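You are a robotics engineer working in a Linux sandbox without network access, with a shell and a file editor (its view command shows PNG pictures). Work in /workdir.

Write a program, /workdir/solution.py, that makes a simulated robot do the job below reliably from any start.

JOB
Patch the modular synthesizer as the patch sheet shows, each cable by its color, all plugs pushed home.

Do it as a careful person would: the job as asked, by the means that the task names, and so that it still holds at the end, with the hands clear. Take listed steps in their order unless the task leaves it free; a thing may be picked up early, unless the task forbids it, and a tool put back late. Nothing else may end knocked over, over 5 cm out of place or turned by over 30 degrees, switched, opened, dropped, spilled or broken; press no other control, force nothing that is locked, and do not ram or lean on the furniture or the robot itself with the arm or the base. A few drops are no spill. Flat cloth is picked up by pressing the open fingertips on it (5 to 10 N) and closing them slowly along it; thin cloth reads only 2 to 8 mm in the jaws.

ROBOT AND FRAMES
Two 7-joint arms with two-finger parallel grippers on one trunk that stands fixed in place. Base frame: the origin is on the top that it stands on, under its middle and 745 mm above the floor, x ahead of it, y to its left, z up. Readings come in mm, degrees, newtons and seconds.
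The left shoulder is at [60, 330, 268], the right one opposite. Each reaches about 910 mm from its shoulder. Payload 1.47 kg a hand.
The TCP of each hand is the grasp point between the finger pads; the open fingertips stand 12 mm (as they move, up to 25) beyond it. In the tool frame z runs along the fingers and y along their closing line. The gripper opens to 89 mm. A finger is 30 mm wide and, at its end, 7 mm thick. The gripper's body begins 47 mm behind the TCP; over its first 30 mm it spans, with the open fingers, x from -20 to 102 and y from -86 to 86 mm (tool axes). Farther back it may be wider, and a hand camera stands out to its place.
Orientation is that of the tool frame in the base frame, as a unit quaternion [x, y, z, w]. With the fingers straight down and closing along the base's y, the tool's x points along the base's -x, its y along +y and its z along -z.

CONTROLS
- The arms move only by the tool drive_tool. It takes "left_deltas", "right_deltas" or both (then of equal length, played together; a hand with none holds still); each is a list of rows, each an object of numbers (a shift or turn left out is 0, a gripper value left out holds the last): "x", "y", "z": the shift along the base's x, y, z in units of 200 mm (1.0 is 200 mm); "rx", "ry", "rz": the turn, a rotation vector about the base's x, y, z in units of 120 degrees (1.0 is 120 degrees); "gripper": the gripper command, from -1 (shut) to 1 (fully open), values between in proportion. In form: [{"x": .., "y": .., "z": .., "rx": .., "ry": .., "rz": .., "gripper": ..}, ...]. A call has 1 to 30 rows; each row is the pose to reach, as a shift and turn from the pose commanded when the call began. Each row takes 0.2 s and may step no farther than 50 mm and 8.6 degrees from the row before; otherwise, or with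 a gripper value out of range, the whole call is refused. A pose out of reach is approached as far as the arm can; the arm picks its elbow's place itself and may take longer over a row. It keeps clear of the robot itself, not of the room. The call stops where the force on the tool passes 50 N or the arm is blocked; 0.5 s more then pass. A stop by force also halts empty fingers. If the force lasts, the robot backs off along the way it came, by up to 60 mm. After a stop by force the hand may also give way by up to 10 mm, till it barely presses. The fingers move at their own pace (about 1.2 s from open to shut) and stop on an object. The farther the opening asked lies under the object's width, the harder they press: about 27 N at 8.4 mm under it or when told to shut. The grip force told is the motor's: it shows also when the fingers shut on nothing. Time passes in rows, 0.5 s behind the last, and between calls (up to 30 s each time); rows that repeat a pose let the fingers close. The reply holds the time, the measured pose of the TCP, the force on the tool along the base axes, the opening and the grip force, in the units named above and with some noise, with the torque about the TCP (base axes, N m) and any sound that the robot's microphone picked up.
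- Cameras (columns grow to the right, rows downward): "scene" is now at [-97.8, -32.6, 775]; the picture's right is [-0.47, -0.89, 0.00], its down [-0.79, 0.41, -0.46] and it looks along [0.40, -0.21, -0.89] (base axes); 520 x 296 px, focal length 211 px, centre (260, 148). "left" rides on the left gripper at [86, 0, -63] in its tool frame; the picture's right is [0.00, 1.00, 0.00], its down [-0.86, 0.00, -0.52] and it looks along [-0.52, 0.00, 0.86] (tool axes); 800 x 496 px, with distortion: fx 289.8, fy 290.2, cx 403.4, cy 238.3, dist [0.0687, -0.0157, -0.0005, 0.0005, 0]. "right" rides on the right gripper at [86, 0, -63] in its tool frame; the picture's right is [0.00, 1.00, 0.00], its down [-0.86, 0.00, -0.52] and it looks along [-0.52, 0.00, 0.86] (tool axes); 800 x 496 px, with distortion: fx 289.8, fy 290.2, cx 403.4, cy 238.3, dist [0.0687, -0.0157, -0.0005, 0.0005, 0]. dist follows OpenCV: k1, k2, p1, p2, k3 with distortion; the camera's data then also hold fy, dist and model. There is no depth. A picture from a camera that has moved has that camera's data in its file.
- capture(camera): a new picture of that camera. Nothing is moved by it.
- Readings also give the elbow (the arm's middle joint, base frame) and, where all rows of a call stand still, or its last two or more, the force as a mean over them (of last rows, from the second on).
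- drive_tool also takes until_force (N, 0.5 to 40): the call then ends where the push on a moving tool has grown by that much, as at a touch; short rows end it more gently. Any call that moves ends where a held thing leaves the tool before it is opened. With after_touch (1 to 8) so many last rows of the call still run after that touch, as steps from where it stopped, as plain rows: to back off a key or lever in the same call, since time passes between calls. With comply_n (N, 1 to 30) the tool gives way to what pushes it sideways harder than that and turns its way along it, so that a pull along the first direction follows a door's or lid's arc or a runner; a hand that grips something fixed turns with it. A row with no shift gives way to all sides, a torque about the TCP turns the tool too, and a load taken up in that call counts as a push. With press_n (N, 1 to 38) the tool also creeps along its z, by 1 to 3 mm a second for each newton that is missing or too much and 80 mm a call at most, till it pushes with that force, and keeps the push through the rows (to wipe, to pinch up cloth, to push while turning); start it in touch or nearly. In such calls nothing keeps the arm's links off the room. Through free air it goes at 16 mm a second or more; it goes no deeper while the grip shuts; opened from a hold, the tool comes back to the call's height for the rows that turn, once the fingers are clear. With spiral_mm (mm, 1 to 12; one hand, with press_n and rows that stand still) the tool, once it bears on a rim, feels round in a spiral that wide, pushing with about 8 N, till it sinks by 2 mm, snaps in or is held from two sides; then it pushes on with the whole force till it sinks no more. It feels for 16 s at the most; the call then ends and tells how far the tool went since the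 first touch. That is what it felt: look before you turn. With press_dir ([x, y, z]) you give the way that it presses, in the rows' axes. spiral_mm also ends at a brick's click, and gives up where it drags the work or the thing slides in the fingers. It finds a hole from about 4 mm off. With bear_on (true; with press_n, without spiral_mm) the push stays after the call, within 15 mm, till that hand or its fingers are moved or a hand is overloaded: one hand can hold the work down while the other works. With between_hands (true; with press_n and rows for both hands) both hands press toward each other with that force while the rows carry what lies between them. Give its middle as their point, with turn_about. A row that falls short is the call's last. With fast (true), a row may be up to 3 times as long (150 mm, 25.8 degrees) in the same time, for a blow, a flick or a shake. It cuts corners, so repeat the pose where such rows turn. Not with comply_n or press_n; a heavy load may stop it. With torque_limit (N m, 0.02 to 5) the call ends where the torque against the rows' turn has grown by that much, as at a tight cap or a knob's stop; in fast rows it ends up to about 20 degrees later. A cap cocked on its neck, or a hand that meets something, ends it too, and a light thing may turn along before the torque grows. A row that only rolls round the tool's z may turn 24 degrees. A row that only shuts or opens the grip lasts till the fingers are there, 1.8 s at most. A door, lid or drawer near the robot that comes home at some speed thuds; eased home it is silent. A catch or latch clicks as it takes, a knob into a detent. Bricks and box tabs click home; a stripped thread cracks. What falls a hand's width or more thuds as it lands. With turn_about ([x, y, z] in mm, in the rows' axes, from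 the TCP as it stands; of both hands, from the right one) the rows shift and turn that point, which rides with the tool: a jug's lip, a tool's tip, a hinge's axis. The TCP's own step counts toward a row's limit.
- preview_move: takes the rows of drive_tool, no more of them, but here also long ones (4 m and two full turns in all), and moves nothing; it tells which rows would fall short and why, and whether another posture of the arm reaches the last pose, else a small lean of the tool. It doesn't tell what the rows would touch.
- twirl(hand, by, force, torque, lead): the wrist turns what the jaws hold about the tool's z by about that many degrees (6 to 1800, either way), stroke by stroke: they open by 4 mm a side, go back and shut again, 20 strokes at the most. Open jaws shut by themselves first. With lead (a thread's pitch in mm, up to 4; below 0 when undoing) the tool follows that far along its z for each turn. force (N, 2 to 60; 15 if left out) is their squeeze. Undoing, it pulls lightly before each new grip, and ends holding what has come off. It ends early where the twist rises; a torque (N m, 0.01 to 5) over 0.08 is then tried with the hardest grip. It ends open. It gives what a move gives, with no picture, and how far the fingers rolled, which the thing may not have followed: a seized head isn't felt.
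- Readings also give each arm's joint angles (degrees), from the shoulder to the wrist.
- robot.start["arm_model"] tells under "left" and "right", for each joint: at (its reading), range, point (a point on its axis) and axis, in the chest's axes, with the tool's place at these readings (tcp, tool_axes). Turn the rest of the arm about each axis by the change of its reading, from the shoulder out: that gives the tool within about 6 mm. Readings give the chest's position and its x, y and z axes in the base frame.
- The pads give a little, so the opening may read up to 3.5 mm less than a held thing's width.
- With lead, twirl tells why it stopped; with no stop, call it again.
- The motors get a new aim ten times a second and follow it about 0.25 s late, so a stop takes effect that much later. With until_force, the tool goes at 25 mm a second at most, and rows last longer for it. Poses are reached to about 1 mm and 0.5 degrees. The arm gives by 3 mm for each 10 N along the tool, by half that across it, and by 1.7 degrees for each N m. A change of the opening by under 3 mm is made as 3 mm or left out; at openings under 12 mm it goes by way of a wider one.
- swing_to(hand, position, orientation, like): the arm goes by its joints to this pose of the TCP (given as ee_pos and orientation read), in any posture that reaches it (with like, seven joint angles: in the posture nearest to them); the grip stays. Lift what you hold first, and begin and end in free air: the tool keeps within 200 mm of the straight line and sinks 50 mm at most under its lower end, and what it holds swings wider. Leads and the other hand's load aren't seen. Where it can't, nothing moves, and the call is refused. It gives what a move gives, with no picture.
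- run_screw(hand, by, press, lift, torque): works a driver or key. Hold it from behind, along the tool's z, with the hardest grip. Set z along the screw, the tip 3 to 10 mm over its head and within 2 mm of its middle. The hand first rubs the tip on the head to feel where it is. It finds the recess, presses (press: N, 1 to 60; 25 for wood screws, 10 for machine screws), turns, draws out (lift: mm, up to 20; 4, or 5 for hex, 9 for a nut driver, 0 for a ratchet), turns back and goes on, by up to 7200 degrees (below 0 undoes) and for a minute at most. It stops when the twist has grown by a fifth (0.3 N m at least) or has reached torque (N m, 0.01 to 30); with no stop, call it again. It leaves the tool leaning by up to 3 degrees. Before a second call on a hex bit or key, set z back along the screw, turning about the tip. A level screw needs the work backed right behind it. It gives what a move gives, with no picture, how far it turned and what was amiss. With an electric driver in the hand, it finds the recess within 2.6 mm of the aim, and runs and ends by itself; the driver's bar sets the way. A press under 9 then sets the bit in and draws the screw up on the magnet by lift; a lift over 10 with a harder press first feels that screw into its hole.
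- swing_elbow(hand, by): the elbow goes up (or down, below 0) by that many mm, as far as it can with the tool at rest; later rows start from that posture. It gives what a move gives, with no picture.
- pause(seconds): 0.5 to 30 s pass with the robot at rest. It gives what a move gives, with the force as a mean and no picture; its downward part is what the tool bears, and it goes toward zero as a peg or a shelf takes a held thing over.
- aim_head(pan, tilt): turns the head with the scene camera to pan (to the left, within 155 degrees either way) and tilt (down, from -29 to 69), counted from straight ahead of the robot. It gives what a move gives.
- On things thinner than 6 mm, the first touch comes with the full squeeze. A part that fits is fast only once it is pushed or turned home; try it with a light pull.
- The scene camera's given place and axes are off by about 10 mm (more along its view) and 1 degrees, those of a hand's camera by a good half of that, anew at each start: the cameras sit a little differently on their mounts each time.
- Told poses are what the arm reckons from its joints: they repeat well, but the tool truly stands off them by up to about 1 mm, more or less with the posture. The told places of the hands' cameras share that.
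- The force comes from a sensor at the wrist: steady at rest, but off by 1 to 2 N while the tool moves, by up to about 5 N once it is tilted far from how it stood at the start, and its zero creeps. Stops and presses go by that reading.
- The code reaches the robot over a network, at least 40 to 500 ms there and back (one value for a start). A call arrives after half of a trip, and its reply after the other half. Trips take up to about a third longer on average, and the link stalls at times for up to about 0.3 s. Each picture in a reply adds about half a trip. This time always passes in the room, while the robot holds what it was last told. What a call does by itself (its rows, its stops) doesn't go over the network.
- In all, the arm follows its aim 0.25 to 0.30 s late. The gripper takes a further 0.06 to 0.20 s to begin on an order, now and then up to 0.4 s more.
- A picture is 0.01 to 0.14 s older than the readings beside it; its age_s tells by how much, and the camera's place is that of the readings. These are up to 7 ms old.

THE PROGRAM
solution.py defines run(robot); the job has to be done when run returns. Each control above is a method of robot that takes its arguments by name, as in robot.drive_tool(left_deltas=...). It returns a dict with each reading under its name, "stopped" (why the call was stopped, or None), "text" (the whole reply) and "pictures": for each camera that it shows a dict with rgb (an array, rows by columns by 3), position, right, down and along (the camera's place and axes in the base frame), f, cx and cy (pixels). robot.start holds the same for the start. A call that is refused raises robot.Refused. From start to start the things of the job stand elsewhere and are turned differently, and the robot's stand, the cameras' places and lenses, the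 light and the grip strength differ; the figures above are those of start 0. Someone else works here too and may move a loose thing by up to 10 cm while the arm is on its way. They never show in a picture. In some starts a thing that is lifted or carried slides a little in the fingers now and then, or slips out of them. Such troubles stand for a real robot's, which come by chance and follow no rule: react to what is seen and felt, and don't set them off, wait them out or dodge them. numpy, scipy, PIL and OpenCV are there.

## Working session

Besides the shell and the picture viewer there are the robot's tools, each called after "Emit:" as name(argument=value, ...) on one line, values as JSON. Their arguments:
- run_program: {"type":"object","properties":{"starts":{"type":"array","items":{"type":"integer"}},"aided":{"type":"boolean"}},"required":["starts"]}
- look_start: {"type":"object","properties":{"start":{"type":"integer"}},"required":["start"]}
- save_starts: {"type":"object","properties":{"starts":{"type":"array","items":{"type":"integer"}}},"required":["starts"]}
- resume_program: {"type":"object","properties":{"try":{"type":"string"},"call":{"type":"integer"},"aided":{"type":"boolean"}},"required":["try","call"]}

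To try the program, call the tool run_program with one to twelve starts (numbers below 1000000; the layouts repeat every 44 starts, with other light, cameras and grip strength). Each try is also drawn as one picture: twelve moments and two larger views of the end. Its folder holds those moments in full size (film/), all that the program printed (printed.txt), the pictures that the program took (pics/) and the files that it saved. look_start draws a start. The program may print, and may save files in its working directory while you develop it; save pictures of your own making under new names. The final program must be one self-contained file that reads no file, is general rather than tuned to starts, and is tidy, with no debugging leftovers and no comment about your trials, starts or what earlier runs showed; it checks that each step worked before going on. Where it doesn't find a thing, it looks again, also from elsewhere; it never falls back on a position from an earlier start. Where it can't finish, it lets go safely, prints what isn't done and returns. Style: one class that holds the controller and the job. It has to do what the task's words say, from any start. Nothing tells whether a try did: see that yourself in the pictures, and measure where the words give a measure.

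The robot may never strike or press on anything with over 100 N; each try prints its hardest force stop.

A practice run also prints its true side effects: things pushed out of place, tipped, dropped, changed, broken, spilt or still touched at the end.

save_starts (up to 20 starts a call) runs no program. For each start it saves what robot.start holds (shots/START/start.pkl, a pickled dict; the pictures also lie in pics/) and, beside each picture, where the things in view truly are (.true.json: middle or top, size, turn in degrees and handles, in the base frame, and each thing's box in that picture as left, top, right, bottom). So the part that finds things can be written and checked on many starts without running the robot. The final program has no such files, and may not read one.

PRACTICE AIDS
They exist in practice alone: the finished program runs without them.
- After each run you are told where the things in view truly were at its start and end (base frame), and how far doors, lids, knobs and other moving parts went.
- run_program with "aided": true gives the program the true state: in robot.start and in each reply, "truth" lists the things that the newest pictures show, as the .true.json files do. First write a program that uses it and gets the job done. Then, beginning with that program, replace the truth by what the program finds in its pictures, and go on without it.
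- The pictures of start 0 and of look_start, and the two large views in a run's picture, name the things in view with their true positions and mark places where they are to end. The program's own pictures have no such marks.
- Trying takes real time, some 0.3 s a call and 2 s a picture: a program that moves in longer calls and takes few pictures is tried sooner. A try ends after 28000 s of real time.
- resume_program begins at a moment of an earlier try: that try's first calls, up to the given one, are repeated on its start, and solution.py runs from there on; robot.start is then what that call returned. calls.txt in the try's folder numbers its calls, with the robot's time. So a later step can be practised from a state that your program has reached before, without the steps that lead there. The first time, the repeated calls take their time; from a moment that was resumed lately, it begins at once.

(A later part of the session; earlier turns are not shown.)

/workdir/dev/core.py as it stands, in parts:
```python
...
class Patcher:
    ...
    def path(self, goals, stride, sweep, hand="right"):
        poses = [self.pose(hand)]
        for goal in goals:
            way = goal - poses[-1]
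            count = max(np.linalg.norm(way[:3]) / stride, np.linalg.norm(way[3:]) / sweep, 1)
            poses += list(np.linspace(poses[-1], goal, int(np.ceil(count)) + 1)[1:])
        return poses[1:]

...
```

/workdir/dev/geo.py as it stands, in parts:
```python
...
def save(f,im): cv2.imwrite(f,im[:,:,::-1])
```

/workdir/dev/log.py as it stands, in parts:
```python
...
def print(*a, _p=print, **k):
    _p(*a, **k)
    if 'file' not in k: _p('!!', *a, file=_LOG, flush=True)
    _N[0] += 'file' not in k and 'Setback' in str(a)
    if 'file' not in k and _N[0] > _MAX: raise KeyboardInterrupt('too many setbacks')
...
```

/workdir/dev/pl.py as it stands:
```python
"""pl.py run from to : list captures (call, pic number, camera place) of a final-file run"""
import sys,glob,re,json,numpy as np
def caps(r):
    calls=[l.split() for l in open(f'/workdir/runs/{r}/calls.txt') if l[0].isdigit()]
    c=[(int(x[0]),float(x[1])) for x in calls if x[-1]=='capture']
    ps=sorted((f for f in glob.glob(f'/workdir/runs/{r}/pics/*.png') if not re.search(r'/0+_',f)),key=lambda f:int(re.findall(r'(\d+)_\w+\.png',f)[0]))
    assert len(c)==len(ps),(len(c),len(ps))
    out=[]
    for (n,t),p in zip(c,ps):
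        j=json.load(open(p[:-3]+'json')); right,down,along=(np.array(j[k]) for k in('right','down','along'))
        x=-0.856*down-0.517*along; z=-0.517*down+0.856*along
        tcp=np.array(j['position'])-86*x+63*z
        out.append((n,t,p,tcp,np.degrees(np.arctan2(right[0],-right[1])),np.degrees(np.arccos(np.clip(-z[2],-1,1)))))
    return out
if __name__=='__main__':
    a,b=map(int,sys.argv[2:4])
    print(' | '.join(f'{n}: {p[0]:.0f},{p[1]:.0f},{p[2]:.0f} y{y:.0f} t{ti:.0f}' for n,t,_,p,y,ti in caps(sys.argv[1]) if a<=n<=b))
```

Emit:
run_program(starts=[84,85,86,87,79,91])

```text
start 84: the program ran to its end; ended at 1413 s after 706 calls; force stops 0; side effects: none; picture: runs/041_start84/film.png
truly, at the start (base frame, mm): red synth cable middle [324.0, 42.0, 11.0]; red synth plug middle [216.0, 66.0, 14.0], turned -93.0 degrees; red synth plug middle [214.0, 32.0, 14.0], turned -93.0 degrees; yellow synth cable middle [290.0, -549.0, 11.0]; yellow synth plug middle [182.0, -525.0, 14.0], turned -93.0 degrees; yellow synth plug middle [180.0, -559.0, 14.0], turned -93.0 degrees; green synth cable middle [328.0, 110.0, 11.0]; green synth plug middle [220.0, 134.0, 14.0], turned -93.0 degrees; green synth plug middle [218.0, 100.0, 14.0], turned -93.0 degrees; blue synth cable middle [285.0, -617.0, 11.0]; blue synth plug middle [178.0, -593.0, 14.0], turned -93.0 degrees; blue synth plug middle [176.0, -627.0, 14.0], turned -93.0 degrees; pink synth cable middle [320.0, -26.0, 11.0]; pink synth plug middle [212.0, -2.0, 14.0], turned -93.0 degrees; pink synth plug middle [210.0, -36.0, 14.0], turned -93.0 degrees; patch sheet middle [580.0, -249.0, 133.0], turned -91.0 degrees
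truly, at the end (base frame, mm): red synth cable middle [285.0, -280.0, 79.0]; red synth plug middle [253.0, -268.0, 65.0], turned 95.0 degrees; red synth plug middle [251.0, -300.0, 65.0], turned 97.0 degrees; yellow synth cable middle [251.0, -377.0, 76.0]; yellow synth plug middle [249.0, -332.0, 65.0], turned -84.0 degrees; yellow synth plug middle [244.0, -428.0, 65.0], turned 92.0 degrees; green synth cable middle [238.0, -411.0, 73.0]; green synth plug middle [245.0, -396.0, 65.0], turned -68.0 degrees; green synth plug middle [199.0, -441.0, 65.0], turned 54.0 degrees; blue synth cable middle [247.0, -221.0, 82.0]; blue synth plug middle [206.0, -313.0, 65.0], turned -103.0 degrees; blue synth plug middle [259.0, -172.0, 65.0], turned 72.0 degrees; pink synth cable middle [245.0, -225.0, 97.0]; pink synth plug middle [262.0, -108.0, 65.0], turned 80.0 degrees; pink synth plug middle [247.0, -364.0, 65.0], turned -114.0 degrees; synth kit board middle [287.0, -253.0, 5.0], turned -93.0 degrees
truly, parts that move: piano eighth octave c key slides from 0 (shut) to 10 (open) mm: -0 at the start, -0 to -0 on the way, -0 at the end; piano seventh octave b key slides from 0 (shut) to 10 (open) mm: -0 at the start, -0 to -0 on the way, -0 at the end; piano seventh octave a key slides from 0 (shut) to 10 (open) mm: -0 at the start, -0 to -0 on the way, -0 at the end; piano seventh octave g key slides from 0 (shut) to 10 (open) mm: -0 at the start, -0 to -0 on the way, -0 at the end
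Setback: the plug in OSCILLATOR RAMP isn't home.
Setback: the right hand didn't get there (stopped in row 5 (right hand): the force on the tool changed by as much as was asked; the commanded pose now lies on the row's line, as far along as the tool got).
All cables are patched and pushed home.

start 85: the program ran to its end; ended at 1254 s after 685 calls; force stops 0; side effects: none; picture: runs/041_start85/film.png
truly, at the start (base frame, mm): red synth cable middle [301.0, 19.0, 11.0]; yellow synth cable middle [291.0, -573.0, 11.0]; yellow synth plug middle [182.0, -554.0, 14.0], turned -91.0 degrees; yellow synth plug middle [181.0, -588.0, 14.0], turned -91.0 degrees; green synth cable middle [301.0, 87.0, 11.0]; blue synth cable middle [289.0, -641.0, 11.0]; blue synth plug middle [180.0, -622.0, 14.0], turned -91.0 degrees; blue synth plug middle [180.0, -656.0, 14.0], turned -91.0 degrees; pink synth cable middle [299.0, -49.0, 11.0]; patch sheet middle [572.0, -176.0, 133.0], turned -88.0 degrees; synth kit board middle [275.0, -278.0, 5.0], turned -91.0 degrees; modular synthesizer middle [250.0, -310.0, 38.0], turned -91.0 degrees
truly, at the end (base frame, mm): red synth cable middle [272.0, -305.0, 78.0]; red synth plug middle [242.0, -294.0, 65.0], turned 85.0 degrees; red synth plug middle [241.0, -326.0, 65.0], turned 102.0 degrees; yellow synth cable middle [245.0, -388.0, 76.0]; yellow synth plug middle [241.0, -358.0, 65.0], turned -81.0 degrees; yellow synth plug middle [239.0, -454.0, 65.0], turned 86.0 degrees; green synth cable middle [167.0, -439.0, 116.0]; green synth plug middle [195.0, -469.0, 65.0], turned 51.0 degrees; green synth plug middle [240.0, -422.0, 65.0], turned 124.0 degrees; blue synth cable middle [202.0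, -270.0, 81.0]; blue synth plug middle [197.0, -341.0, 65.0], turned -79.0 degrees; blue synth plug middle [243.0, -198.0, 65.0], turned 80.0 degrees; pink synth cable middle [231.0, -253.0, 96.0]; pink synth plug middle [244.0, -134.0, 65.0], turned 90.0 degrees; pink synth plug middle [240.0, -390.0, 65.0], turned -105.0 degrees; synth kit board middle [275.0, -278.0, 5.0], turned -91.0 degrees
truly, parts that move: piano eighth octave c key slides from 0 (shut) to 10 (open) mm: -0 at the start, -0 to -0 on the way, -0 at the end; piano seventh octave b key slides from 0 (shut) to 10 (open) mm: -0 at the start, -0 to -0 on the way, -0 at the end; piano seventh octave a key slides from 0 (shut) to 10 (open) mm: -0 at the start, -0 to -0 on the way, -0 at the end; piano seventh octave g key slides from 0 (shut) to 10 (open) mm: -0 at the start, -0 to -0 on the way, -0 at the end; piano seventh octave a sharp key slides from 0 (shut) to 10 (open) mm: -0 at the start, -0 to -0 on the way, -0 at the end; piano seventh octave g sharp key slides from 0 (shut) to 10 (open) mm: -0 at the start, -0 to -0 on the way, -0 at the end; piano seventh octave f sharp key slides from 0 (shut) to 10 (open) mm: -0 at the start, -0 to -0 on the way, -0 at the end; piano seventh octave f key slides from 0 (shut) to 10 (open) mm: -0 at the start, -0 to -0 on the way, -0 at the end
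All cables are patched and pushed home.

start 86: the program ran to its end; ended at 1388 s after 704 calls; force stops 0; side effects: none; picture: runs/041_start86/film.png
truly, at the start (base frame, mm): red synth cable middle [319.0, 31.0, 11.0]; yellow synth cable middle [289.0, -560.0, 11.0]; yellow synth plug middle [181.0, -538.0, 14.0], turned -93.0 degrees; yellow synth plug middle [179.0, -571.0, 14.0], turned -93.0 degrees; green synth cable middle [322.0, 99.0, 11.0]; blue synth cable middle [286.0, -628.0, 11.0]; blue synth plug middle [178.0, -605.0, 14.0], turned -93.0 degrees; blue synth plug middle [176.0, -639.0, 14.0], turned -93.0 degrees; pink synth cable middle [315.0, -37.0, 11.0]; patch sheet middle [572.0, -182.0, 133.0], turned -93.0 degrees; synth kit board middle [284.0, -264.0, 5.0], turned -93.0 degrees; modular synthesizer middle [257.0, -296.0, 38.0], turned -93.0 degrees
truly, at the end (base frame, mm): red synth cable middle [278.0, -309.0, 82.0]; red synth plug middle [250.0, -280.0, 65.0], turned 85.0 degrees; red synth plug middle [248.0, -312.0, 65.0], turned 98.0 degrees; yellow synth cable middle [246.0, -399.0, 75.0]; yellow synth plug middle [247.0, -344.0, 65.0], turned -72.0 degrees; yellow synth plug middle [242.0, -440.0, 65.0], turned 81.0 degrees; green synth cable middle [232.0, -425.0, 73.0]; green synth plug middle [244.0, -408.0, 65.0], turned -58.0 degrees; green synth plug middle [197.0, -453.0, 65.0], turned 47.0 degrees; blue synth cable middle [243.0, -262.0, 83.0]; blue synth plug middle [255.0, -184.0, 65.0], turned 68.0 degrees; blue synth plug middle [204.0, -326.0, 65.0], turned 75.0 degrees; pink synth cable middle [241.0, -237.0, 100.0]; pink synth plug middle [258.0, -120.0, 65.0], turned 32.0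 degrees; pink synth plug middle [245.0, -376.0, 65.0], turned -106.0 degrees; patch sheet middle [572.0, -182.0, 133.0], turned -93.0 degrees
truly, parts that move: piano eighth octave c key slides from 0 (shut) to 10 (open) mm: -0 at the start, -0 to -0 on the way, -0 at the end; piano seventh octave b key slides from 0 (shut) to 10 (open) mm: -0 at the start, -0 to -0 on the way, -0 at the end; piano seventh octave a key slides from 0 (shut) to 10 (open) mm: -0 at the start, -0 to -0 on the way, -0 at the end; piano seventh octave g key slides from 0 (shut) to 10 (open) mm: -0 at the start, -0 to -0 on the way, -0 at the end; piano seventh octave a sharp key slides from 0 (shut) to 10 (open) mm: -0 at the start, -0 to -0 on the way, -0 at the end; piano seventh octave g sharp key slides from 0 (shut) to 10 (open) mm: -0 at the start, -0 to -0 on the way, -0 at the end; piano seventh octave f key slides from 0 (shut) to 10 (open) mm: -0 at the start, -0 to -0 on the way, -0 at the end; piano seventh octave e key slides from 0 (shut) to 10 (open) mm: -0 at the start, -0 to -0 on the way, -0 at the end
Setback: the right hand didn't get there (stopped in row 5 (right hand): the force on the tool changed by as much as was asked; the commanded pose now lies on the row's line, as far along as the tool got).
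All cables are patched and pushed home.

start 87: the program ran to its end; ended at 1345 s after 672 calls; force stops 0; side effects: none; picture: runs/041_start87/film.png
truly, at the start (base frame, mm): red synth cable middle [306.0, 51.0, 11.0]; yellow synth cable middle [293.0, -541.0, 11.0]; yellow synth plug middle [184.0, -522.0, 14.0], turned -91.0 degrees; yellow synth plug middle [183.0, -556.0, 14.0], turned -91.0 degrees; green synth cable middle [307.0, 119.0, 11.0]; blue synth cable middle [291.0, -609.0, 11.0]; blue synth plug middle [182.0, -590.0, 14.0], turned -91.0 degrees; blue synth plug middle [181.0, -624.0, 14.0], turned -91.0 degrees; pink synth cable middle [304.0, -17.0, 11.0]; patch sheet middle [583.0, -256.0, 133.0], turned -91.0 degrees; synth kit board middle [279.0, -246.0, 5.0], turned -91.0 degrees; modular synthesizer middle [253.0, -278.0, 38.0], turned -91.0 degrees; yellow band t-shirt middle [312.0, 308.0, 35.0], its own corners (two of the hem, then the upper outer ends) [[354.0, 335.0, 1.0], [314.0, 298.0, 1.0], [199.0, 335.0, 1.0], [282.0, 344.0, 1.0]], the middle of its top edge [280.0, 329.0, 59.0], 16% lying open
truly, at the end (base frame, mm): red synth cable middle [270.0, -272.0, 80.0]; red synth plug middle [246.0, -262.0, 65.0], turned 103.0 degrees; red synth plug middle [245.0, -294.0, 65.0], turned 109.0 degrees; yellow synth cable middle [249.0, -358.0, 77.0]; yellow synth plug middle [244.0, -326.0, 65.0], turned -69.0 degrees; yellow synth plug middle [242.0, -422.0, 65.0], turned 106.0 degrees; green synth cable middle [203.0, -401.0, 87.0]; green synth plug middle [243.0, -390.0, 65.0], turned -67.0 degrees; green synth plug middle [198.0, -437.0, 65.0], turned 57.0 degrees; blue synth cable middle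 [238.0, -216.0, 81.0]; blue synth plug middle [201.0, -309.0, 65.0], turned -100.0 degrees; blue synth plug middle [248.0, -166.0, 65.0], turned 90.0 degrees; pink synth cable middle [230.0, -225.0, 94.0]; pink synth plug middle [249.0, -102.0, 65.0], turned 94.0 degrees; pink synth plug middle [244.0, -358.0, 65.0], turned -122.0 degrees; synth kit board middle [279.0, -246.0, 5.0], turned -91.0 degrees
truly, parts that move: piano eighth octave c key slides from 0 (shut) to 10 (open) mm: -0 at the start, -0 to -0 on the way, -0 at the end; piano seventh octave b key slides from 0 (shut) to 10 (open) mm: -0 at the start, -0 to -0 on the way, -0 at the end; piano seventh octave a key slides from 0 (shut) to 10 (open) mm: -0 at the start, -0 to -0 on the way, -0 at the end; piano seventh octave g key slides from 0 (shut) to 10 (open) mm: -0 at the start, -0 to -0 on the way, -0 at the end; piano seventh octave a sharp key slides from 0 (shut) to 10 (open) mm: -0 at the start, -0 to -0 on the way, -0 at the end; piano seventh octave g sharp key slides from 0 (shut) to 10 (open) mm: -0 at the start, -0 to -0 on the way, -0 at the end; piano seventh octave f key slides from 0 (shut) to 10 (open) mm: -0 at the start, -0 to -0 on the way, -0 at the end; piano seventh octave f sharp key slides from 0 (shut) to 10 (open) mm: -0 at the start, -0 to -0 on the way, -0 at the end
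All cables are patched and pushed home.

start 79: the program ran to its end; ended at 1349 s after 790 calls; force stops 0; side effects: none; picture: runs/041_start79/film.png
truly, at the start (base frame, mm): red synth cable middle [290.0, 44.0, 11.0]; red synth plug middle [180.0, 55.0, 14.0], turned -87.0 degrees; red synth plug middle [182.0, 21.0, 14.0], turned -87.0 degrees; yellow synth cable middle [320.0, -548.0, 11.0]; yellow synth plug middle [210.0, -536.0, 14.0], turned -87.0 degrees; yellow synth plug middle [212.0, -570.0, 14.0], turned -87.0 degrees; green synth cable middle [286.0, 112.0, 11.0]; green synth plug middle [177.0, 123.0, 14.0], turned -87.0 degrees; green synth plug middle [178.0, 89.0, 14.0], turned -87.0 degrees; blue synth cable middle [324.0, -616.0, 11.0]; blue synth plug middle [214.0, -604.0, 14.0], turned -87.0 degrees; blue synth plug middle [216.0, -638.0, 14.0], turned -87.0 degrees; pink synth cable middle [293.0, -24.0, 11.0]; pink synth plug middle [184.0, -13.0, 14.0], turned -87.0 degrees; pink synth plug middle [185.0, -47.0, 14.0], turned -87.0 degrees; patch sheet middle [562.0, -179.0, 133.0], turned -92.0 degrees
truly, at the end (base frame, mm): red synth cable middle [279.0, -271.0, 85.0]; red synth plug middle [253.0, -273.0, 65.0], turned 103.0 degrees; red synth plug middle [255.0, -305.0, 65.0], turned 110.0 degrees; yellow synth cable middle [263.0, -368.0, 77.0]; yellow synth plug middle [256.0, -336.0, 65.0], turned -63.0 degrees; yellow synth plug middle [261.0, -432.0, 65.0], turned 111.0 degrees; green synth cable middle [237.0, -410.0, 77.0]; green synth plug middle [260.0, -400.0, 65.0], turned -64.0 degrees; green synth plug middle [218.0, -450.0, 65.0], turned 51.0 degrees; blue synth cable middle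 [203.0, -238.0, 100.0]; blue synth plug middle [212.0, -323.0, 65.0], turned -70.0 degrees; blue synth plug middle [248.0, -177.0, 65.0], turned 101.0 degrees; pink synth cable middle [242.0, -230.0, 99.0]; pink synth plug middle [245.0, -113.0, 65.0], turned 129.0 degrees; pink synth plug middle [258.0, -368.0, 65.0], turned -100.0 degrees; synth kit board middle [285.0, -254.0, 5.0], turned -87.0 degrees
truly, parts that move: piano eighth octave c key slides from 0 (shut) to 10 (open) mm: -0 at the start, -0 to -0 on the way, -0 at the end; piano seventh octave b key slides from 0 (shut) to 10 (open) mm: -0 at the start, -0 to -0 on the way, -0 at the end; piano seventh octave a key slides from 0 (shut) to 10 (open) mm: -0 at the start, -0 to -0 on the way, -0 at the end; piano seventh octave g key slides from 0 (shut) to 10 (open) mm: -0 at the start, -0 to -0 on the way, -0 at the end
Setback: the blue cable hung against the arm.
Setback: the blue cable hung against the arm.
All cables are patched and pushed home.

start 91: the program ran to its end; ended at 1178 s after 654 calls; force stops 0; side effects: none; picture: runs/041_start91/film.png
truly, at the start (base frame, mm): red synth cable middle [321.0, 19.0, 11.0]; yellow synth cable middle [305.0, -573.0, 11.0]; yellow synth plug middle [196.0, -553.0, 14.0], turned -92.0 degrees; yellow synth plug middle [195.0, -587.0, 14.0], turned -92.0 degrees; green synth cable middle [322.0, 86.0, 11.0]; blue synth cable middle [303.0, -641.0, 11.0]; blue synth plug middle [194.0, -621.0, 14.0], turned -92.0 degrees; blue synth plug middle [193.0, -655.0, 14.0], turned -92.0 degrees; pink synth cable middle [318.0, -50.0, 11.0]; patch sheet middle [561.0, -131.0, 133.0], turned -93.0 degrees; synth kit board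 middle [292.0, -278.0, 5.0], turned -92.0 degrees; yellow band t-shirt middle [312.0, 308.0, 35.0], its own corners (two of the hem, then the upper outer ends) [[354.0, 335.0, 1.0], [314.0, 298.0, 1.0], [199.0, 335.0, 1.0], [282.0, 344.0, 1.0]], the middle of its top edge [280.0, 329.0, 59.0], 16% lying open; modular synthesizer middle [267.0, -310.0, 38.0], turned -92.0 degrees
truly, at the end (base frame, mm): red synth cable middle [279.0, -310.0, 83.0]; red synth plug middle [258.0, -326.0, 65.0], turned -87.0 degrees; red synth plug middle [259.0, -294.0, 65.0], turned 103.0 degrees; yellow synth cable middle [270.0, -407.0, 76.0]; yellow synth plug middle [257.0, -358.0, 65.0], turned -65.0 degrees; yellow synth plug middle [255.0, -454.0, 65.0], turned 102.0 degrees; green synth cable middle [249.0, -443.0, 74.0]; green synth plug middle [256.0, -422.0, 65.0], turned -83.0 degrees; green synth plug middle [210.0, -468.0, 65.0], turned 69.0 degrees; blue synth cable middle [251.0, -276.0, 82.0]; blue synth plug middle [261.0, -198.0, 65.0], turned 74.0 degrees; blue synth plug middle [214.0, -341.0, 65.0], turned 91.0 degrees; pink synth cable middle [249.0, -251.0, 94.0]; pink synth plug middle [263.0, -134.0, 65.0], turned 91.0 degrees; pink synth plug middle [256.0, -390.0, 65.0], turned -103.0 degrees; patch sheet middle [561.0, -131.0, 133.0], turned -93.0 degrees
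truly, parts that move: piano eighth octave c key slides from 0 (shut) to 10 (open) mm: -0 at the start, -0 to -0 on the way, -0 at the end; piano seventh octave b key slides from 0 (shut) to 10 (open) mm: -0 at the start, -0 to -0 on the way, -0 at the end; piano seventh octave a key slides from 0 (shut) to 10 (open) mm: -0 at the start, -0 to -0 on the way, -0 at the end; piano seventh octave g key slides from 0 (shut) to 10 (open) mm: -0 at the start, -0 to -0 on the way, -0 at the end; piano seventh octave a sharp key slides from 0 (shut) to 10 (open) mm: -0 at the start, -0 to -0 on the way, -0 at the end; piano seventh octave g sharp key slides from 0 (shut) to 10 (open) mm: -0 at the start, -0 to -0 on the way, -0 at the end; piano seventh octave f sharp key slides from 0 (shut) to 10 (open) mm: -0 at the start, -0 to -0 on the way, -0 at the end; piano seventh octave f key slides from 0 (shut) to 10 (open) mm: -0 at the start, -0 to -0 on the way, -0 at the end
All cables are patched and pushed home.
```

Emit:
run_program(starts=[100,150,200,777,4321,123456])

```text
start 100: the program ran to its end; ended at 1457 s after 760 calls; force stops 0; side effects: none; picture: runs/042_start100/film.png
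truly, at the start (base frame, mm): red synth cable middle [290.0, 3.0, 11.0]; red synth plug middle [180.0, 16.0, 14.0], turned -88.0 degrees; red synth plug middle [181.0, -18.0, 14.0], turned -88.0 degrees; yellow synth cable middle [308.0, -589.0, 11.0]; yellow synth plug middle [198.0, -576.0, 14.0], turned -88.0 degrees; yellow synth plug middle [199.0, -609.0, 14.0], turned -88.0 degrees; green synth cable middle [288.0, 71.0, 11.0]; green synth plug middle [178.0, 84.0, 14.0], turned -88.0 degrees; green synth plug middle [179.0, 50.0, 14.0], turned -88.0 degrees; blue synth cable middle [310.0, -657.0, 11.0]; blue synth plug middle [200.0, -643.0, 14.0], turned -88.0 degrees; blue synth plug middle [201.0, -677.0, 14.0], turned -88.0 degrees; pink synth cable middle [292.0, -66.0, 11.0]; pink synth plug middle [182.0, -52.0, 14.0], turned -88.0 degrees; pink synth plug middle [183.0, -86.0, 14.0], turned -88.0 degrees; patch sheet middle [576.0, -213.0, 133.0], turned -87.0 degrees
truly, at the end (base frame, mm): red synth cable middle [270.0, -326.0, 84.0]; red synth plug middle [247.0, -345.0, 65.0], turned -83.0 degrees; red synth plug middle [246.0, -313.0, 65.0], turned 104.0 degrees; yellow synth cable middle [251.0, -424.0, 77.0]; yellow synth plug middle [248.0, -377.0, 65.0], turned -60.0 degrees; green synth cable middle [252.0, -460.0, 74.0]; green synth plug middle [250.0, -441.0, 65.0], turned -61.0 degrees; blue synth cable middle [244.0, -310.0, 79.0]; blue synth plug middle [243.0, -217.0, 65.0], turned 105.0 degrees; blue synth plug middle [204.0, -362.0, 65.0], turned 111.0 degrees; pink synth cable middle [226.0, -279.0, 98.0]; pink synth plug middle [241.0, -153.0, 65.0], turned 98.0 degrees; pink synth plug middle [249.0, -409.0, 65.0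], turned -117.0 degrees; synth kit board middle [279.0, -295.0, 5.0], turned -88.0 degrees; modular synthesizer middle [255.0, -329.0, 38.0], turned -88.0 degrees; patch sheet middle [576.0, -213.0, 133.0], turned -87.0 degrees
truly, parts that move: piano eighth octave c key slides from 0 (shut) to 10 (open) mm: -0 at the start, -0 to -0 on the way, -0 at the end; piano seventh octave b key slides from 0 (shut) to 10 (open) mm: -0 at the start, -0 to -0 on the way, -0 at the end; piano seventh octave a key slides from 0 (shut) to 10 (open) mm: -0 at the start, -0 to -0 on the way, -0 at the end; piano seventh octave g key slides from 0 (shut) to 10 (open) mm: -0 at the start, -0 to -0 on the way, -0 at the end; piano seventh octave f key slides from 0 (shut) to 10 (open) mm: -0 at the start, -0 to -0 on the way, -0 at the end; piano seventh octave e key slides from 0 (shut) to 10 (open) mm: -0 at the start, -0 to -0 on the way, -0 at the end
All cables are patched and pushed home.

start 150: the program ran to its end; ended at 1201 s after 698 calls; force stops 0; side effects: none; picture: runs/042_start150/film.png
truly, at the start (base frame, mm): red synth cable middle [304.0, 43.0, 11.0]; yellow synth cable middle [311.0, -550.0, 11.0]; yellow synth plug middle [202.0, -534.0, 14.0], turned -89.0 degrees; yellow synth plug middle [202.0, -568.0, 14.0], turned -89.0 degrees; green synth cable middle [303.0, 111.0, 11.0]; blue synth cable middle [311.0, -617.0, 11.0]; blue synth plug middle [202.0, -602.0, 14.0], turned -89.0 degrees; blue synth plug middle [203.0, -636.0, 14.0], turned -89.0 degrees; pink synth cable middle [305.0, -26.0, 11.0]; patch sheet middle [585.0, -212.0, 133.0], turned -90.0 degrees; synth kit board middle [287.0, -255.0, 5.0], turned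 -89.0 degrees; modular synthesizer middle [263.0, -288.0, 38.0], turned -89.0 degrees
truly, at the end (base frame, mm): red synth cable middle [282.0, -295.0, 88.0]; red synth plug middle [254.0, -272.0, 65.0], turned 100.0 degrees; red synth plug middle [255.0, -304.0, 65.0], turned 106.0 degrees; yellow synth cable middle [274.0, -387.0, 75.0]; yellow synth plug middle [255.0, -336.0, 65.0], turned -58.0 degrees; yellow synth plug middle [256.0, -432.0, 65.0], turned 108.0 degrees; green synth cable middle [187.0, -417.0, 87.0]; green synth plug middle [212.0, -448.0, 65.0], turned 72.0 degrees; green synth plug middle [256.0, -400.0, 65.0], turned 153.0 degrees; blue synth cable middle [251.0, -261.0, 82.0]; blue synth plug middle [253.0, -176.0, 65.0], turned 106.0 degrees; blue synth plug middle [211.0, -320.0, 65.0], turned 106.0 degrees; pink synth cable middle [240.0, -233.0, 99.0]; pink synth plug middle [252.0, -112.0, 65.0], turned 98.0 degrees; pink synth plug middle [255.0, -368.0, 65.0], turned -115.0 degrees; synth kit board middle [287.0, -255.0, 5.0], turned -89.0 degrees
truly, parts that move: piano eighth octave c key slides from 0 (shut) to 10 (open) mm: -0 at the start, -0 to -0 on the way, -0 at the end; piano seventh octave b key slides from 0 (shut) to 10 (open) mm: -0 at the start, -0 to -0 on the way, -0 at the end; piano seventh octave a key slides from 0 (shut) to 10 (open) mm: -0 at the start, -0 to -0 on the way, -0 at the end; piano seventh octave g key slides from 0 (shut) to 10 (open) mm: -0 at the start, -0 to -0 on the way, -0 at the end; piano seventh octave a sharp key slides from 0 (shut) to 10 (open) mm: -0 at the start, -0 to -0 on the way, -0 at the end; piano seventh octave g sharp key slides from 0 (shut) to 10 (open) mm: -0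 at the start, -0 to -0 on the way, -0 at the end; piano seventh octave f key slides from 0 (shut) to 10 (open) mm: -0 at the start, -0 to -0 on the way, -0 at the end; piano seventh octave e key slides from 0 (shut) to 10 (open) mm: -0 at the start, -0 to -0 on the way, -0 at the end
All cables are patched and pushed home.

start 200: the program ran to its end; ended at 1398 s after 874 calls; force stops 0; side effects: none; picture: runs/042_start200/film.png
truly, at the start (base frame, mm): red synth cable middle [319.0, 36.0, 11.0]; yellow synth cable middle [309.0, -557.0, 11.0]; yellow synth plug middle [200.0, -538.0, 14.0], turned -91.0 degrees; yellow synth plug middle [199.0, -571.0, 14.0], turned -91.0 degrees; green synth cable middle [320.0, 104.0, 11.0]; blue synth cable middle [307.0, -625.0, 11.0]; blue synth plug middle [199.0, -605.0, 14.0], turned -91.0 degrees; blue synth plug middle [198.0, -639.0, 14.0], turned -91.0 degrees; pink synth cable middle [318.0, -33.0, 11.0]; patch sheet middle [580.0, -170.0, 133.0], turned -90.0 degrees; synth kit board middle [294.0, -261.0, 5.0], turned -91.0 degrees; modular synthesizer middle [268.0, -294.0, 38.0], turned -91.0 degrees; yellow band t-shirt middle [312.0, 308.0, 35.0], its own corners (two of the hem, then the upper outer ends) [[354.0, 335.0, 1.0], [314.0, 298.0, 1.0], [199.0, 335.0, 1.0], [282.0, 344.0, 1.0]], the middle of its top edge [280.0, 329.0, 59.0], 16% lying open
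truly, at the end (base frame, mm): red synth cable middle [283.0, -280.0, 88.0]; red synth plug middle [259.0, -309.0, 65.0], turned -91.0 degrees; red synth plug middle [260.0, -277.0, 65.0], turned 104.0 degrees; yellow synth cable middle [251.0, -399.0, 78.0]; yellow synth plug middle [259.0, -341.0, 65.0], turned -82.0 degrees; yellow synth plug middle [257.0, -437.0, 65.0], turned 97.0 degrees; green synth cable middle [252.0, -449.0, 85.0]; green synth plug middle [257.0, -405.0, 65.0], turned -86.0 degrees; green synth plug middle [212.0, -452.0, 65.0], turned 159.0 degrees; blue synth cable middle [253.0, -232.0, 82.0]; blue synth plug middle [215.0, -324.0, 65.0], turned -99.0 degrees; blue synth plug middle [261.0, -181.0, 65.0], turned 72.0 degrees; pink synth cable middle [243.0, -238.0, 100.0]; pink synth plug middle [263.0, -117.0, 65.0], turned 78.0 degrees; pink synth plug middle [258.0, -373.0, 65.0], turned -123.0 degrees; synth kit board middle [293.0, -261.0, 5.0], turned -91.0 degrees
truly, parts that move: piano eighth octave c key slides from 0 (shut) to 10 (open) mm: -0 at the start, -0 to -0 on the way, -0 at the end; piano seventh octave b key slides from 0 (shut) to 10 (open) mm: -0 at the start, -0 to -0 on the way, -0 at the end; piano seventh octave a key slides from 0 (shut) to 10 (open) mm: -0 at the start, -0 to -0 on the way, -0 at the end; piano seventh octave g key slides from 0 (shut) to 10 (open) mm: -0 at the start, -0 to -0 on the way, -0 at the end; piano seventh octave a sharp key slides from 0 (shut) to 10 (open) mm: -0 at the start, -0 to -0 on the way, -0 at the end; piano seventh octave g sharp key slides from 0 (shut) to 10 (open) mm: -0 at the start, -0 to -0 on the way, -0 at the end; piano seventh octave f key slides from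 0 (shut) to 10 (open) mm: -0 at the start, -0 to -0 on the way, -0 at the end; piano seventh octave e key slides from 0 (shut) to 10 (open) mm: -0 at the start, -0 to -0 on the way, -0 at the end
Setback: the plug in AMPLIFIER LEVEL isn't home.
Setback: the plug in AMPLIFIER LEVEL isn't home.
Setback: the plug in AMPLIFIER LEVEL isn't home.
Setback: there is no plug in AMPLIFIER LEVEL.
All cables are patched and pushed home.

start 777: the program ran to its end; ended at 1461 s after 692 calls; force stops 0; side effects: none; picture: runs/042_start777/film.png
truly, at the start (base frame, mm): red synth cable middle [291.0, 38.0, 11.0]; red synth plug middle [181.0, 53.0, 14.0], turned -89.0 degrees; red synth plug middle [182.0, 20.0, 14.0], turned -89.0 degrees; yellow synth cable middle [297.0, -554.0, 11.0]; yellow synth plug middle [187.0, -538.0, 14.0], turned -89.0 degrees; yellow synth plug middle [188.0, -572.0, 14.0], turned -89.0 degrees; green synth cable middle [290.0, 106.0, 11.0]; green synth plug middle [181.0, 122.0, 14.0], turned -89.0 degrees; green synth plug middle [181.0, 88.0, 14.0], turned -89.0 degrees; blue synth cable middle [297.0, -622.0, 11.0]; blue synth plug middle [188.0, -606.0, 14.0], turned -89.0 degrees; blue synth plug middle [188.0, -640.0, 14.0], turned -89.0 degrees; pink synth cable middle [291.0, -30.0, 11.0]; pink synth plug middle [182.0, -48.0, 14.0], turned -89.0 degrees; patch sheet middle [567.0, -261.0, 133.0], turned -95.0 degrees; synth kit board middle [273.0, -260.0, 5.0], turned -89.0 degrees
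truly, at the end (base frame, mm): red synth cable middle [264.0, -278.0, 80.0]; red synth plug middle [241.0, -277.0, 65.0], turned 130.0 degrees; red synth plug middle [241.0, -309.0, 65.0], turned 110.0 degrees; yellow synth cable middle [246.0, -385.0, 76.0]; yellow synth plug middle [241.0, -341.0, 65.0], turned -76.0 degrees; yellow synth plug middle [242.0, -437.0, 65.0], turned 89.0 degrees; green synth cable middle [232.0, -420.0, 74.0]; green synth plug middle [242.0, -405.0, 65.0], turned -80.0 degrees; green synth plug middle [199.0, -453.0, 65.0], turned 56.0 degrees; blue synth cable middle [196.0, -253.0, 86.0]; blue synth plug middle [197.0, -325.0, 65.0], turned -85.0 degrees; blue synth plug middle [240.0, -181.0, 65.0], turned 100.0 degrees; pink synth cable middle [232.0, -234.0, 93.0]; pink synth plug middle [239.0, -117.0, 65.0], turned 108.0 degrees; pink synth plug middle [242.0, -373.0, 65.0], turned -102.0 degrees; synth kit board middle [273.0, -259.0, 5.0], turned -89.0 degrees
truly, parts that move: piano eighth octave c key slides from 0 (shut) to 10 (open) mm: -0 at the start, -0 to -0 on the way, -0 at the end; piano seventh octave b key slides from 0 (shut) to 10 (open) mm: -0 at the start, -0 to -0 on the way, -0 at the end; piano seventh octave a key slides from 0 (shut) to 10 (open) mm: -0 at the start, -0 to -0 on the way, -0 at the end; piano seventh octave g key slides from 0 (shut) to 10 (open) mm: -0 at the start, -0 to -0 on the way, -0 at the end
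All cables are patched and pushed home.

start 4321: the program ran to its end; ended at 1176 s after 671 calls; force stops 0; side effects: none; picture: runs/042_start4321/film.png
truly, at the start (base frame, mm): red synth cable middle [315.0, 19.0, 11.0]; red synth plug middle [207.0, 41.0, 14.0], turned -93.0 degrees; red synth plug middle [205.0, 7.0, 14.0], turned -93.0 degrees; yellow synth cable middle [287.0, -573.0, 11.0]; yellow synth plug middle [179.0, -550.0, 14.0], turned -93.0 degrees; yellow synth plug middle [177.0, -584.0, 14.0], turned -93.0 degrees; green synth cable middle [318.0, 87.0, 11.0]; green synth plug middle [210.0, 109.0, 14.0], turned -93.0 degrees; green synth plug middle [208.0, 75.0, 14.0], turned -93.0 degrees; blue synth cable middle [283.0, -640.0, 11.0]; blue synth plug middle [175.0, -618.0, 14.0], turned -93.0 degrees; blue synth plug middle [174.0, -652.0, 14.0], turned -93.0 degrees; pink synth cable middle [311.0, -49.0, 11.0]; pink synth plug middle [203.0, -27.0, 14.0], turned -93.0 degrees; pink synth plug middle [202.0, -61.0, 14.0], turned -93.0 degrees; patch sheet middle [574.0, -221.0, 133.0], turned -90.0 degrees
truly, at the end (base frame, mm): red synth cable middle [270.0, -307.0, 84.0]; red synth plug middle [245.0, -324.0, 65.0], turned -87.0 degrees; red synth plug middle [247.0, -292.0, 65.0], turned 101.0 degrees; yellow synth cable middle [255.0, -387.0, 77.0]; yellow synth plug middle [244.0, -356.0, 65.0], turned -68.0 degrees; yellow synth plug middle [239.0, -452.0, 65.0], turned 91.0 degrees; green synth cable middle [173.0, -436.0, 82.0]; green synth plug middle [195.0, -466.0, 65.0], turned 63.0 degrees; green synth plug middle [241.0, -420.0, 65.0], turned 168.0 degrees; blue synth cable middle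 [242.0, -290.0, 77.0]; blue synth plug middle [201.0, -338.0, 65.0], turned 101.0 degrees; blue synth plug middle [251.0, -196.0, 65.0], turned -88.0 degrees; pink synth cable middle [239.0, -249.0, 97.0]; pink synth plug middle [254.0, -132.0, 65.0], turned 95.0 degrees; pink synth plug middle [242.0, -388.0, 65.0], turned -106.0 degrees; synth kit board middle [281.0, -277.0, 5.0], turned -93.0 degrees
truly, parts that move: piano eighth octave c key slides from 0 (shut) to 10 (open) mm: -0 at the start, -0 to -0 on the way, -0 at the end; piano seventh octave b key slides from 0 (shut) to 10 (open) mm: -0 at the start, -0 to -0 on the way, -0 at the end; piano seventh octave a key slides from 0 (shut) to 10 (open) mm: -0 at the start, -0 to -0 on the way, -0 at the end; piano seventh octave g key slides from 0 (shut) to 10 (open) mm: -0 at the start, -0 to -0 on the way, -0 at the end
All cables are patched and pushed home.

start 123456: the program ran to its end; ended at 1197 s after 685 calls; force stops 0; side effects: none; picture: runs/042_start123456/film.png
truly, at the start (base frame, mm): red synth cable middle [294.0, 40.0, 11.0]; yellow synth cable middle [311.0, -552.0, 11.0]; yellow synth plug middle [201.0, -538.0, 14.0], turned -88.0 degrees; yellow synth plug middle [202.0, -572.0, 14.0], turned -88.0 degrees; green synth cable middle [292.0, 108.0, 11.0]; blue synth cable middle [312.0, -620.0, 11.0]; blue synth plug middle [203.0, -606.0, 14.0], turned -88.0 degrees; blue synth plug middle [204.0, -640.0, 14.0], turned -88.0 degrees; pink synth cable middle [296.0, -29.0, 11.0]; patch sheet middle [576.0, -121.0, 133.0], turned -93.0 degrees; synth kit board middle [282.0, -258.0, 5.0], turned -88.0 degrees; modular synthesizer middle [258.0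, -292.0, 38.0], turned -88.0 degrees
truly, at the end (base frame, mm): red synth cable middle [273.0, -276.0, 84.0]; red synth plug middle [249.0, -276.0, 65.0], turned 83.0 degrees; red synth plug middle [250.0, -308.0, 65.0], turned 104.0 degrees; yellow synth cable middle [274.0, -389.0, 74.0]; yellow synth plug middle [251.0, -340.0, 65.0], turned -80.0 degrees; yellow synth plug middle [254.0, -436.0, 65.0], turned 91.0 degrees; green synth cable middle [182.0, -419.0, 115.0]; green synth plug middle [210.0, -453.0, 65.0], turned 53.0 degrees; green synth plug middle [253.0, -404.0, 65.0], turned 135.0 degrees; blue synth cable middle [242.0, -266.0, 80.0]; blue synth plug middle [246.0, -180.0, 65.0], turned 87.0 degrees; blue synth plug middle [207.0, -325.0, 65.0], turned 93.0 degrees; pink synth cable middle [237.0, -234.0, 94.0]; pink synth plug middle [245.0, -116.0, 65.0], turned 55.0 degrees; pink synth plug middle [252.0, -372.0, 65.0], turned -103.0 degrees; synth kit board middle [282.0, -258.0, 5.0], turned -88.0 degrees
truly, parts that move: piano eighth octave c key slides from 0 (shut) to 10 (open) mm: -0 at the start, -0 to -0 on the way, -0 at the end; piano seventh octave b key slides from 0 (shut) to 10 (open) mm: -0 at the start, -0 to -0 on the way, -0 at the end; piano seventh octave a key slides from 0 (shut) to 10 (open) mm: -0 at the start, -0 to -0 on the way, -0 at the end; piano seventh octave g key slides from 0 (shut) to 10 (open) mm: -0 at the start, -0 to -0 on the way, -0 at the end; piano seventh octave a sharp key slides from 0 (shut) to 10 (open) mm: -0 at the start, -0 to -0 on the way, -0 at the end; piano seventh octave g sharp key slides from 0 (shut) to 10 (open) mm: -0 at the start, -0 to -0 on the way, -0 at the end; piano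 seventh octave f key slides from 0 (shut) to 10 (open) mm: -0 at the start, -0 to -0 on the way, -0 at the end; piano seventh octave e key slides from 0 (shut) to 10 (open) mm: -0 at the start, -0 to -0 on the way, -0 at the end
All cables are patched and pushed home.
```

```bash
cd /workdir && cat dev/fin.py | head -30; cd dev && python3 off.py 042_start100 | tail -12; cd .. ; python3 dev/fin.py 042_start100; cd dev; python3 off.py 042_start200 all | grep ' 14 '
```

```text
"""fin.py run... : sheet view, close-ups of the amplifier end, and top view from the final check"""
import sys,glob,re
from PIL import Image
rows=[]
for r in sys.argv[1:]:
    ps=sorted(glob.glob(f'/workdir/runs/{r}/pics/*_right.png'),key=lambda f:int(re.findall(r'(\d+)_right',f)[0]))
    ls=sorted(glob.glob(f'/workdir/runs/{r}/pics/*_left.png'))
    a=[Image.open(ls[-1]).crop((200,0,600,248)).resize((500,310))]+[Image.open(p).crop((250,130,550,316)).resize((500,310)) for p in (ps[-18],ps[-17])]
    rows.append(a)
im=Image.new('RGB',(1500,310*len(rows)))
for i,a in enumerate(rows):
    for j,x in enumerate(a): im.paste(x,(500*j,310*i))
im.save('/workdir/tmp/m.png')
600 0 0 q 0.95 gap 0.7 aim [-0.37  0.39  0.  ]
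705 9 0 q 0.86 gap 0.3 aim [-0.17  0.3   0.  ]
721 14 0 q 0.82 gap -1.3 aim [-0.19  0.15  0.  ]
723 14 0 q 0.83 gap -1.6 aim [-0.04  0.32  0.  ]
725 10 0 q 0.88 gap 0.2 aim [-0.09  0.28  0.  ]
727 9 0 q 0.87 gap -0.2 aim [0.44 0.63 0.  ]
729 8 0 q 0.96 gap 0.4 aim [-0.    0.17  0.  ]
731 7 0 q 0.89 gap 0.0 aim [0.05 0.73 0.  ]
733 13 0 q 0.93 gap 0.2 aim [0.48 0.36 0.  ]
735 6 0 q 0.76 gap -0.9 aim [-0.41  0.2   0.  ]
741 2 0 q 0.78 gap -0.0 aim [0.04 0.28 0.  ]
743 0 0 q 0.95 gap 0.5 aim [-0.45  0.35  0.  ]
652 14 0 q 0.57 gap 3.4 aim [-0.68  0.57  0.  ]
654 14 28 q 0.48 gap -1.7 aim [0.21 0.95 0.  ]
656 14 -28 q 0.84 gap 2.3 aim [-0.53  0.51  0.  ]
680 14 0 q 0.53 gap 2.9 aim [-0.67  0.67  0.  ]
682 14 28 q 0.50 gap -1.2 aim [-0.64  0.64  0.  ]
684 14 -28 q 0.84 gap 2.1 aim [-0.3   0.27  0.  ]
764 14 0 q 0.26 gap 4.7 aim [-0.18  0.33  0.  ]
766 14 28 q 0.25 gap -1.2 aim [-1.21  0.5   0.  ]
768 14 -28 q 0.23 gap 0.9 aim [0.58 0.2  0.  ]
829 14 0 q 0.47 gap 2.6 aim [-0.67 -0.07  0.  ]
831 14 28 q 0.72 gap -0.1 aim [ 0.13 -0.07  0.  ]
833 14 -28 q 0.50 gap -0.1 aim [0.37 0.06 0.  ]
835 14 0 q 0.48 gap 0.6 aim [ 1.07 -0.17  0.  ]
837 14 28 q 0.72 gap 0.1 aim [ 1.09 -0.13  0.  ]
839 14 -28 q 0.50 gap 0.0 aim [ 0.33 -0.01  0.  ]
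```

View /workdir/tmp/m.png

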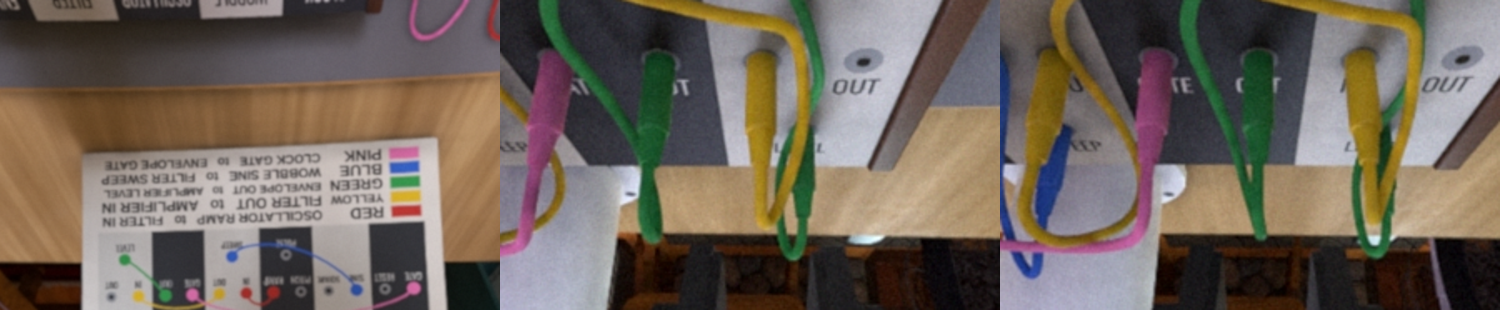

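```bash
cd /workdir && ls runs/042_start200/pics/*right.png | sed 's/.*\///;s/_right.png//' | sort -n | awk '$1>610&&$1<845' | tr '\n' ' '; sed -n '684,770p' runs/042_start200/calls.txt | awk '{printf "%s:%s:%s ",$1,$2,substr($4,1,1)}'; python3 - <<'EOF'
from PIL import Image, ImageDraw
import glob
ns=sorted(int(f.split('/')[-1].split('_')[0]) for f in glob.glob('/workdir/runs/042_start200/pics/*right.png'))
mid=[n for n in ns if 684<n<764]
L=[('100',721),('100',723)]+[('200',n) for n in (652,654,656,mid[0],mid[-1],764,766,768,831,839)]
im=Image.new('RGB',(1520,3*330))
for i,(r,n) in enumerate(L):
    x=Image.open(f'/workdir/runs/042_start{r}/pics/{n}_right.png').convert('RGB').crop((285,110,515,310)).resize((380,330),Image.BICUBIC).point(lambda v:255*(v/255)**.8)
    ImageDraw.Draw(x).text((3,3),f'{r}:{n}',fill=(0,255,255)); im.paste(x,(380*(i%4),330*(i//4)))
im.save('/workdir/tmp/m.png')
EOF
```

```text
613 615 617 619 632 634 636 642 653 655 657 659 684 686 708 710 712 737 739 741 763 765 767 769 777 779 781 783 822 824 826 838 841 843 684:1151.7:c 685:1152.8:d 686:1153.6:d 687:1154.6:d 688:1156.8:d 689:1159.2:d 690:1160.6:d 691:1162.0:d 692:1162.8:d 693:1163.5:d 694:1164.3:d 695:1166.5:d 696:1167.3:d 697:1169.4:d 698:1170.2:d 699:1171.0:d 700:1171.8:d 701:1172.5:d 702:1173.3:d 703:1174.0:d 704:1175.4:d 705:1177.0:d 706:1177.0:c 707:1178.0:d 708:1178.0:c 709:1179.0:d 710:1179.1:c 711:1180.0:d 712:1180.1:c 713:1182.2:d 714:1184.2:d 715:1185.0:d 716:1187.6:d 717:1192.0:d 718:1193.2:d 719:1194.5:d 720:1194.6:c 721:1195.4:d 722:1195.4:c 723:1196.5:d 724:1196.5:c 725:1197.3:d 726:1197.4:c 727:1199.6:d 728:1202.3:d 729:1203.1:d 730:1203.9:d 731:1204.7:d 732:1205.4:d 733:1206.6:d 734:1207.4:d 735:1208.5:d 736:1209.9:d 737:1211.2:d 738:1213.1:d 739:1214.3:d 740:1216.4:d 741:1217.5:d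 742:1219.5:d 743:1220.7:d 744:1222.7:d 745:1223.8:d 746:1225.2:d 747:1226.7:d 748:1227.5:d 749:1228.3:d 750:1229.2:d 751:1230.0:d 752:1230.7:d 753:1231.5:d 754:1232.3:d 755:1233.0:d 756:1233.8:d 757:1234.6:d 758:1235.3:d 759:1236.1:d 760:1237.0:d 761:1239.0:d 762:1240.4:d 763:1241.6:d 764:1241.6:c 765:1243.3:d 766:1243.4:c 767:1245.3:d 768:1245.4:c 769:1246.7:d 770:1247.4:d Traceback (most recent call last):
  File "<stdin>", line 8, in <module>
    fp = builtins.open(filename, "rb")
FileNotFoundError: [Errno 2] No such file or directory: '/workdir/runs/042_start100/pics/721_right.png'
```

View /workdir/tmp/m.png

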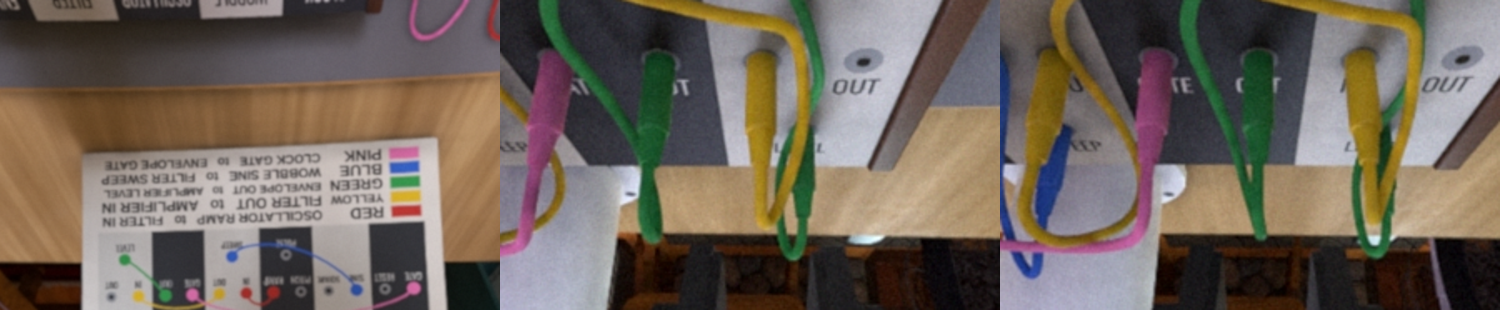

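```bash
cd /workdir && python3 - <<'EOF'
import sys; sys.path.insert(0,'/workdir/dev')
from pl import caps
from PIL import Image, ImageDraw
C={r:{c[0]:c[2] for c in caps('042_start'+r)} for r in ('100','200')}
L=[('100',721),('100',723)]+[('200',n) for n in (652,654,656,712,726,764,766,768,831,839)]
im=Image.new('RGB',(1520,3*330))
for i,(r,n) in enumerate(L):
    x=Image.open(C[r][n]).convert('RGB').crop((285,110,515,310)).resize((380,330),Image.BICUBIC).point(lambda v:255*(v/255)**.8)
    ImageDraw.Draw(x).text((3,3),f'{r}:{n}',fill=(0,255,255)); im.paste(x,(380*(i%4),330*(i//4)))
im.save('/workdir/tmp/m.png')
print([n for n in C['200'] if n>768])
EOF
```

```text
[780, 782, 784, 788, 798, 800, 802, 804, 829, 831, 833, 835, 837, 839, 841, 843, 845, 847, 849, 851, 853, 855, 857, 860, 862, 864, 866, 868, 870, 872, 874]
```

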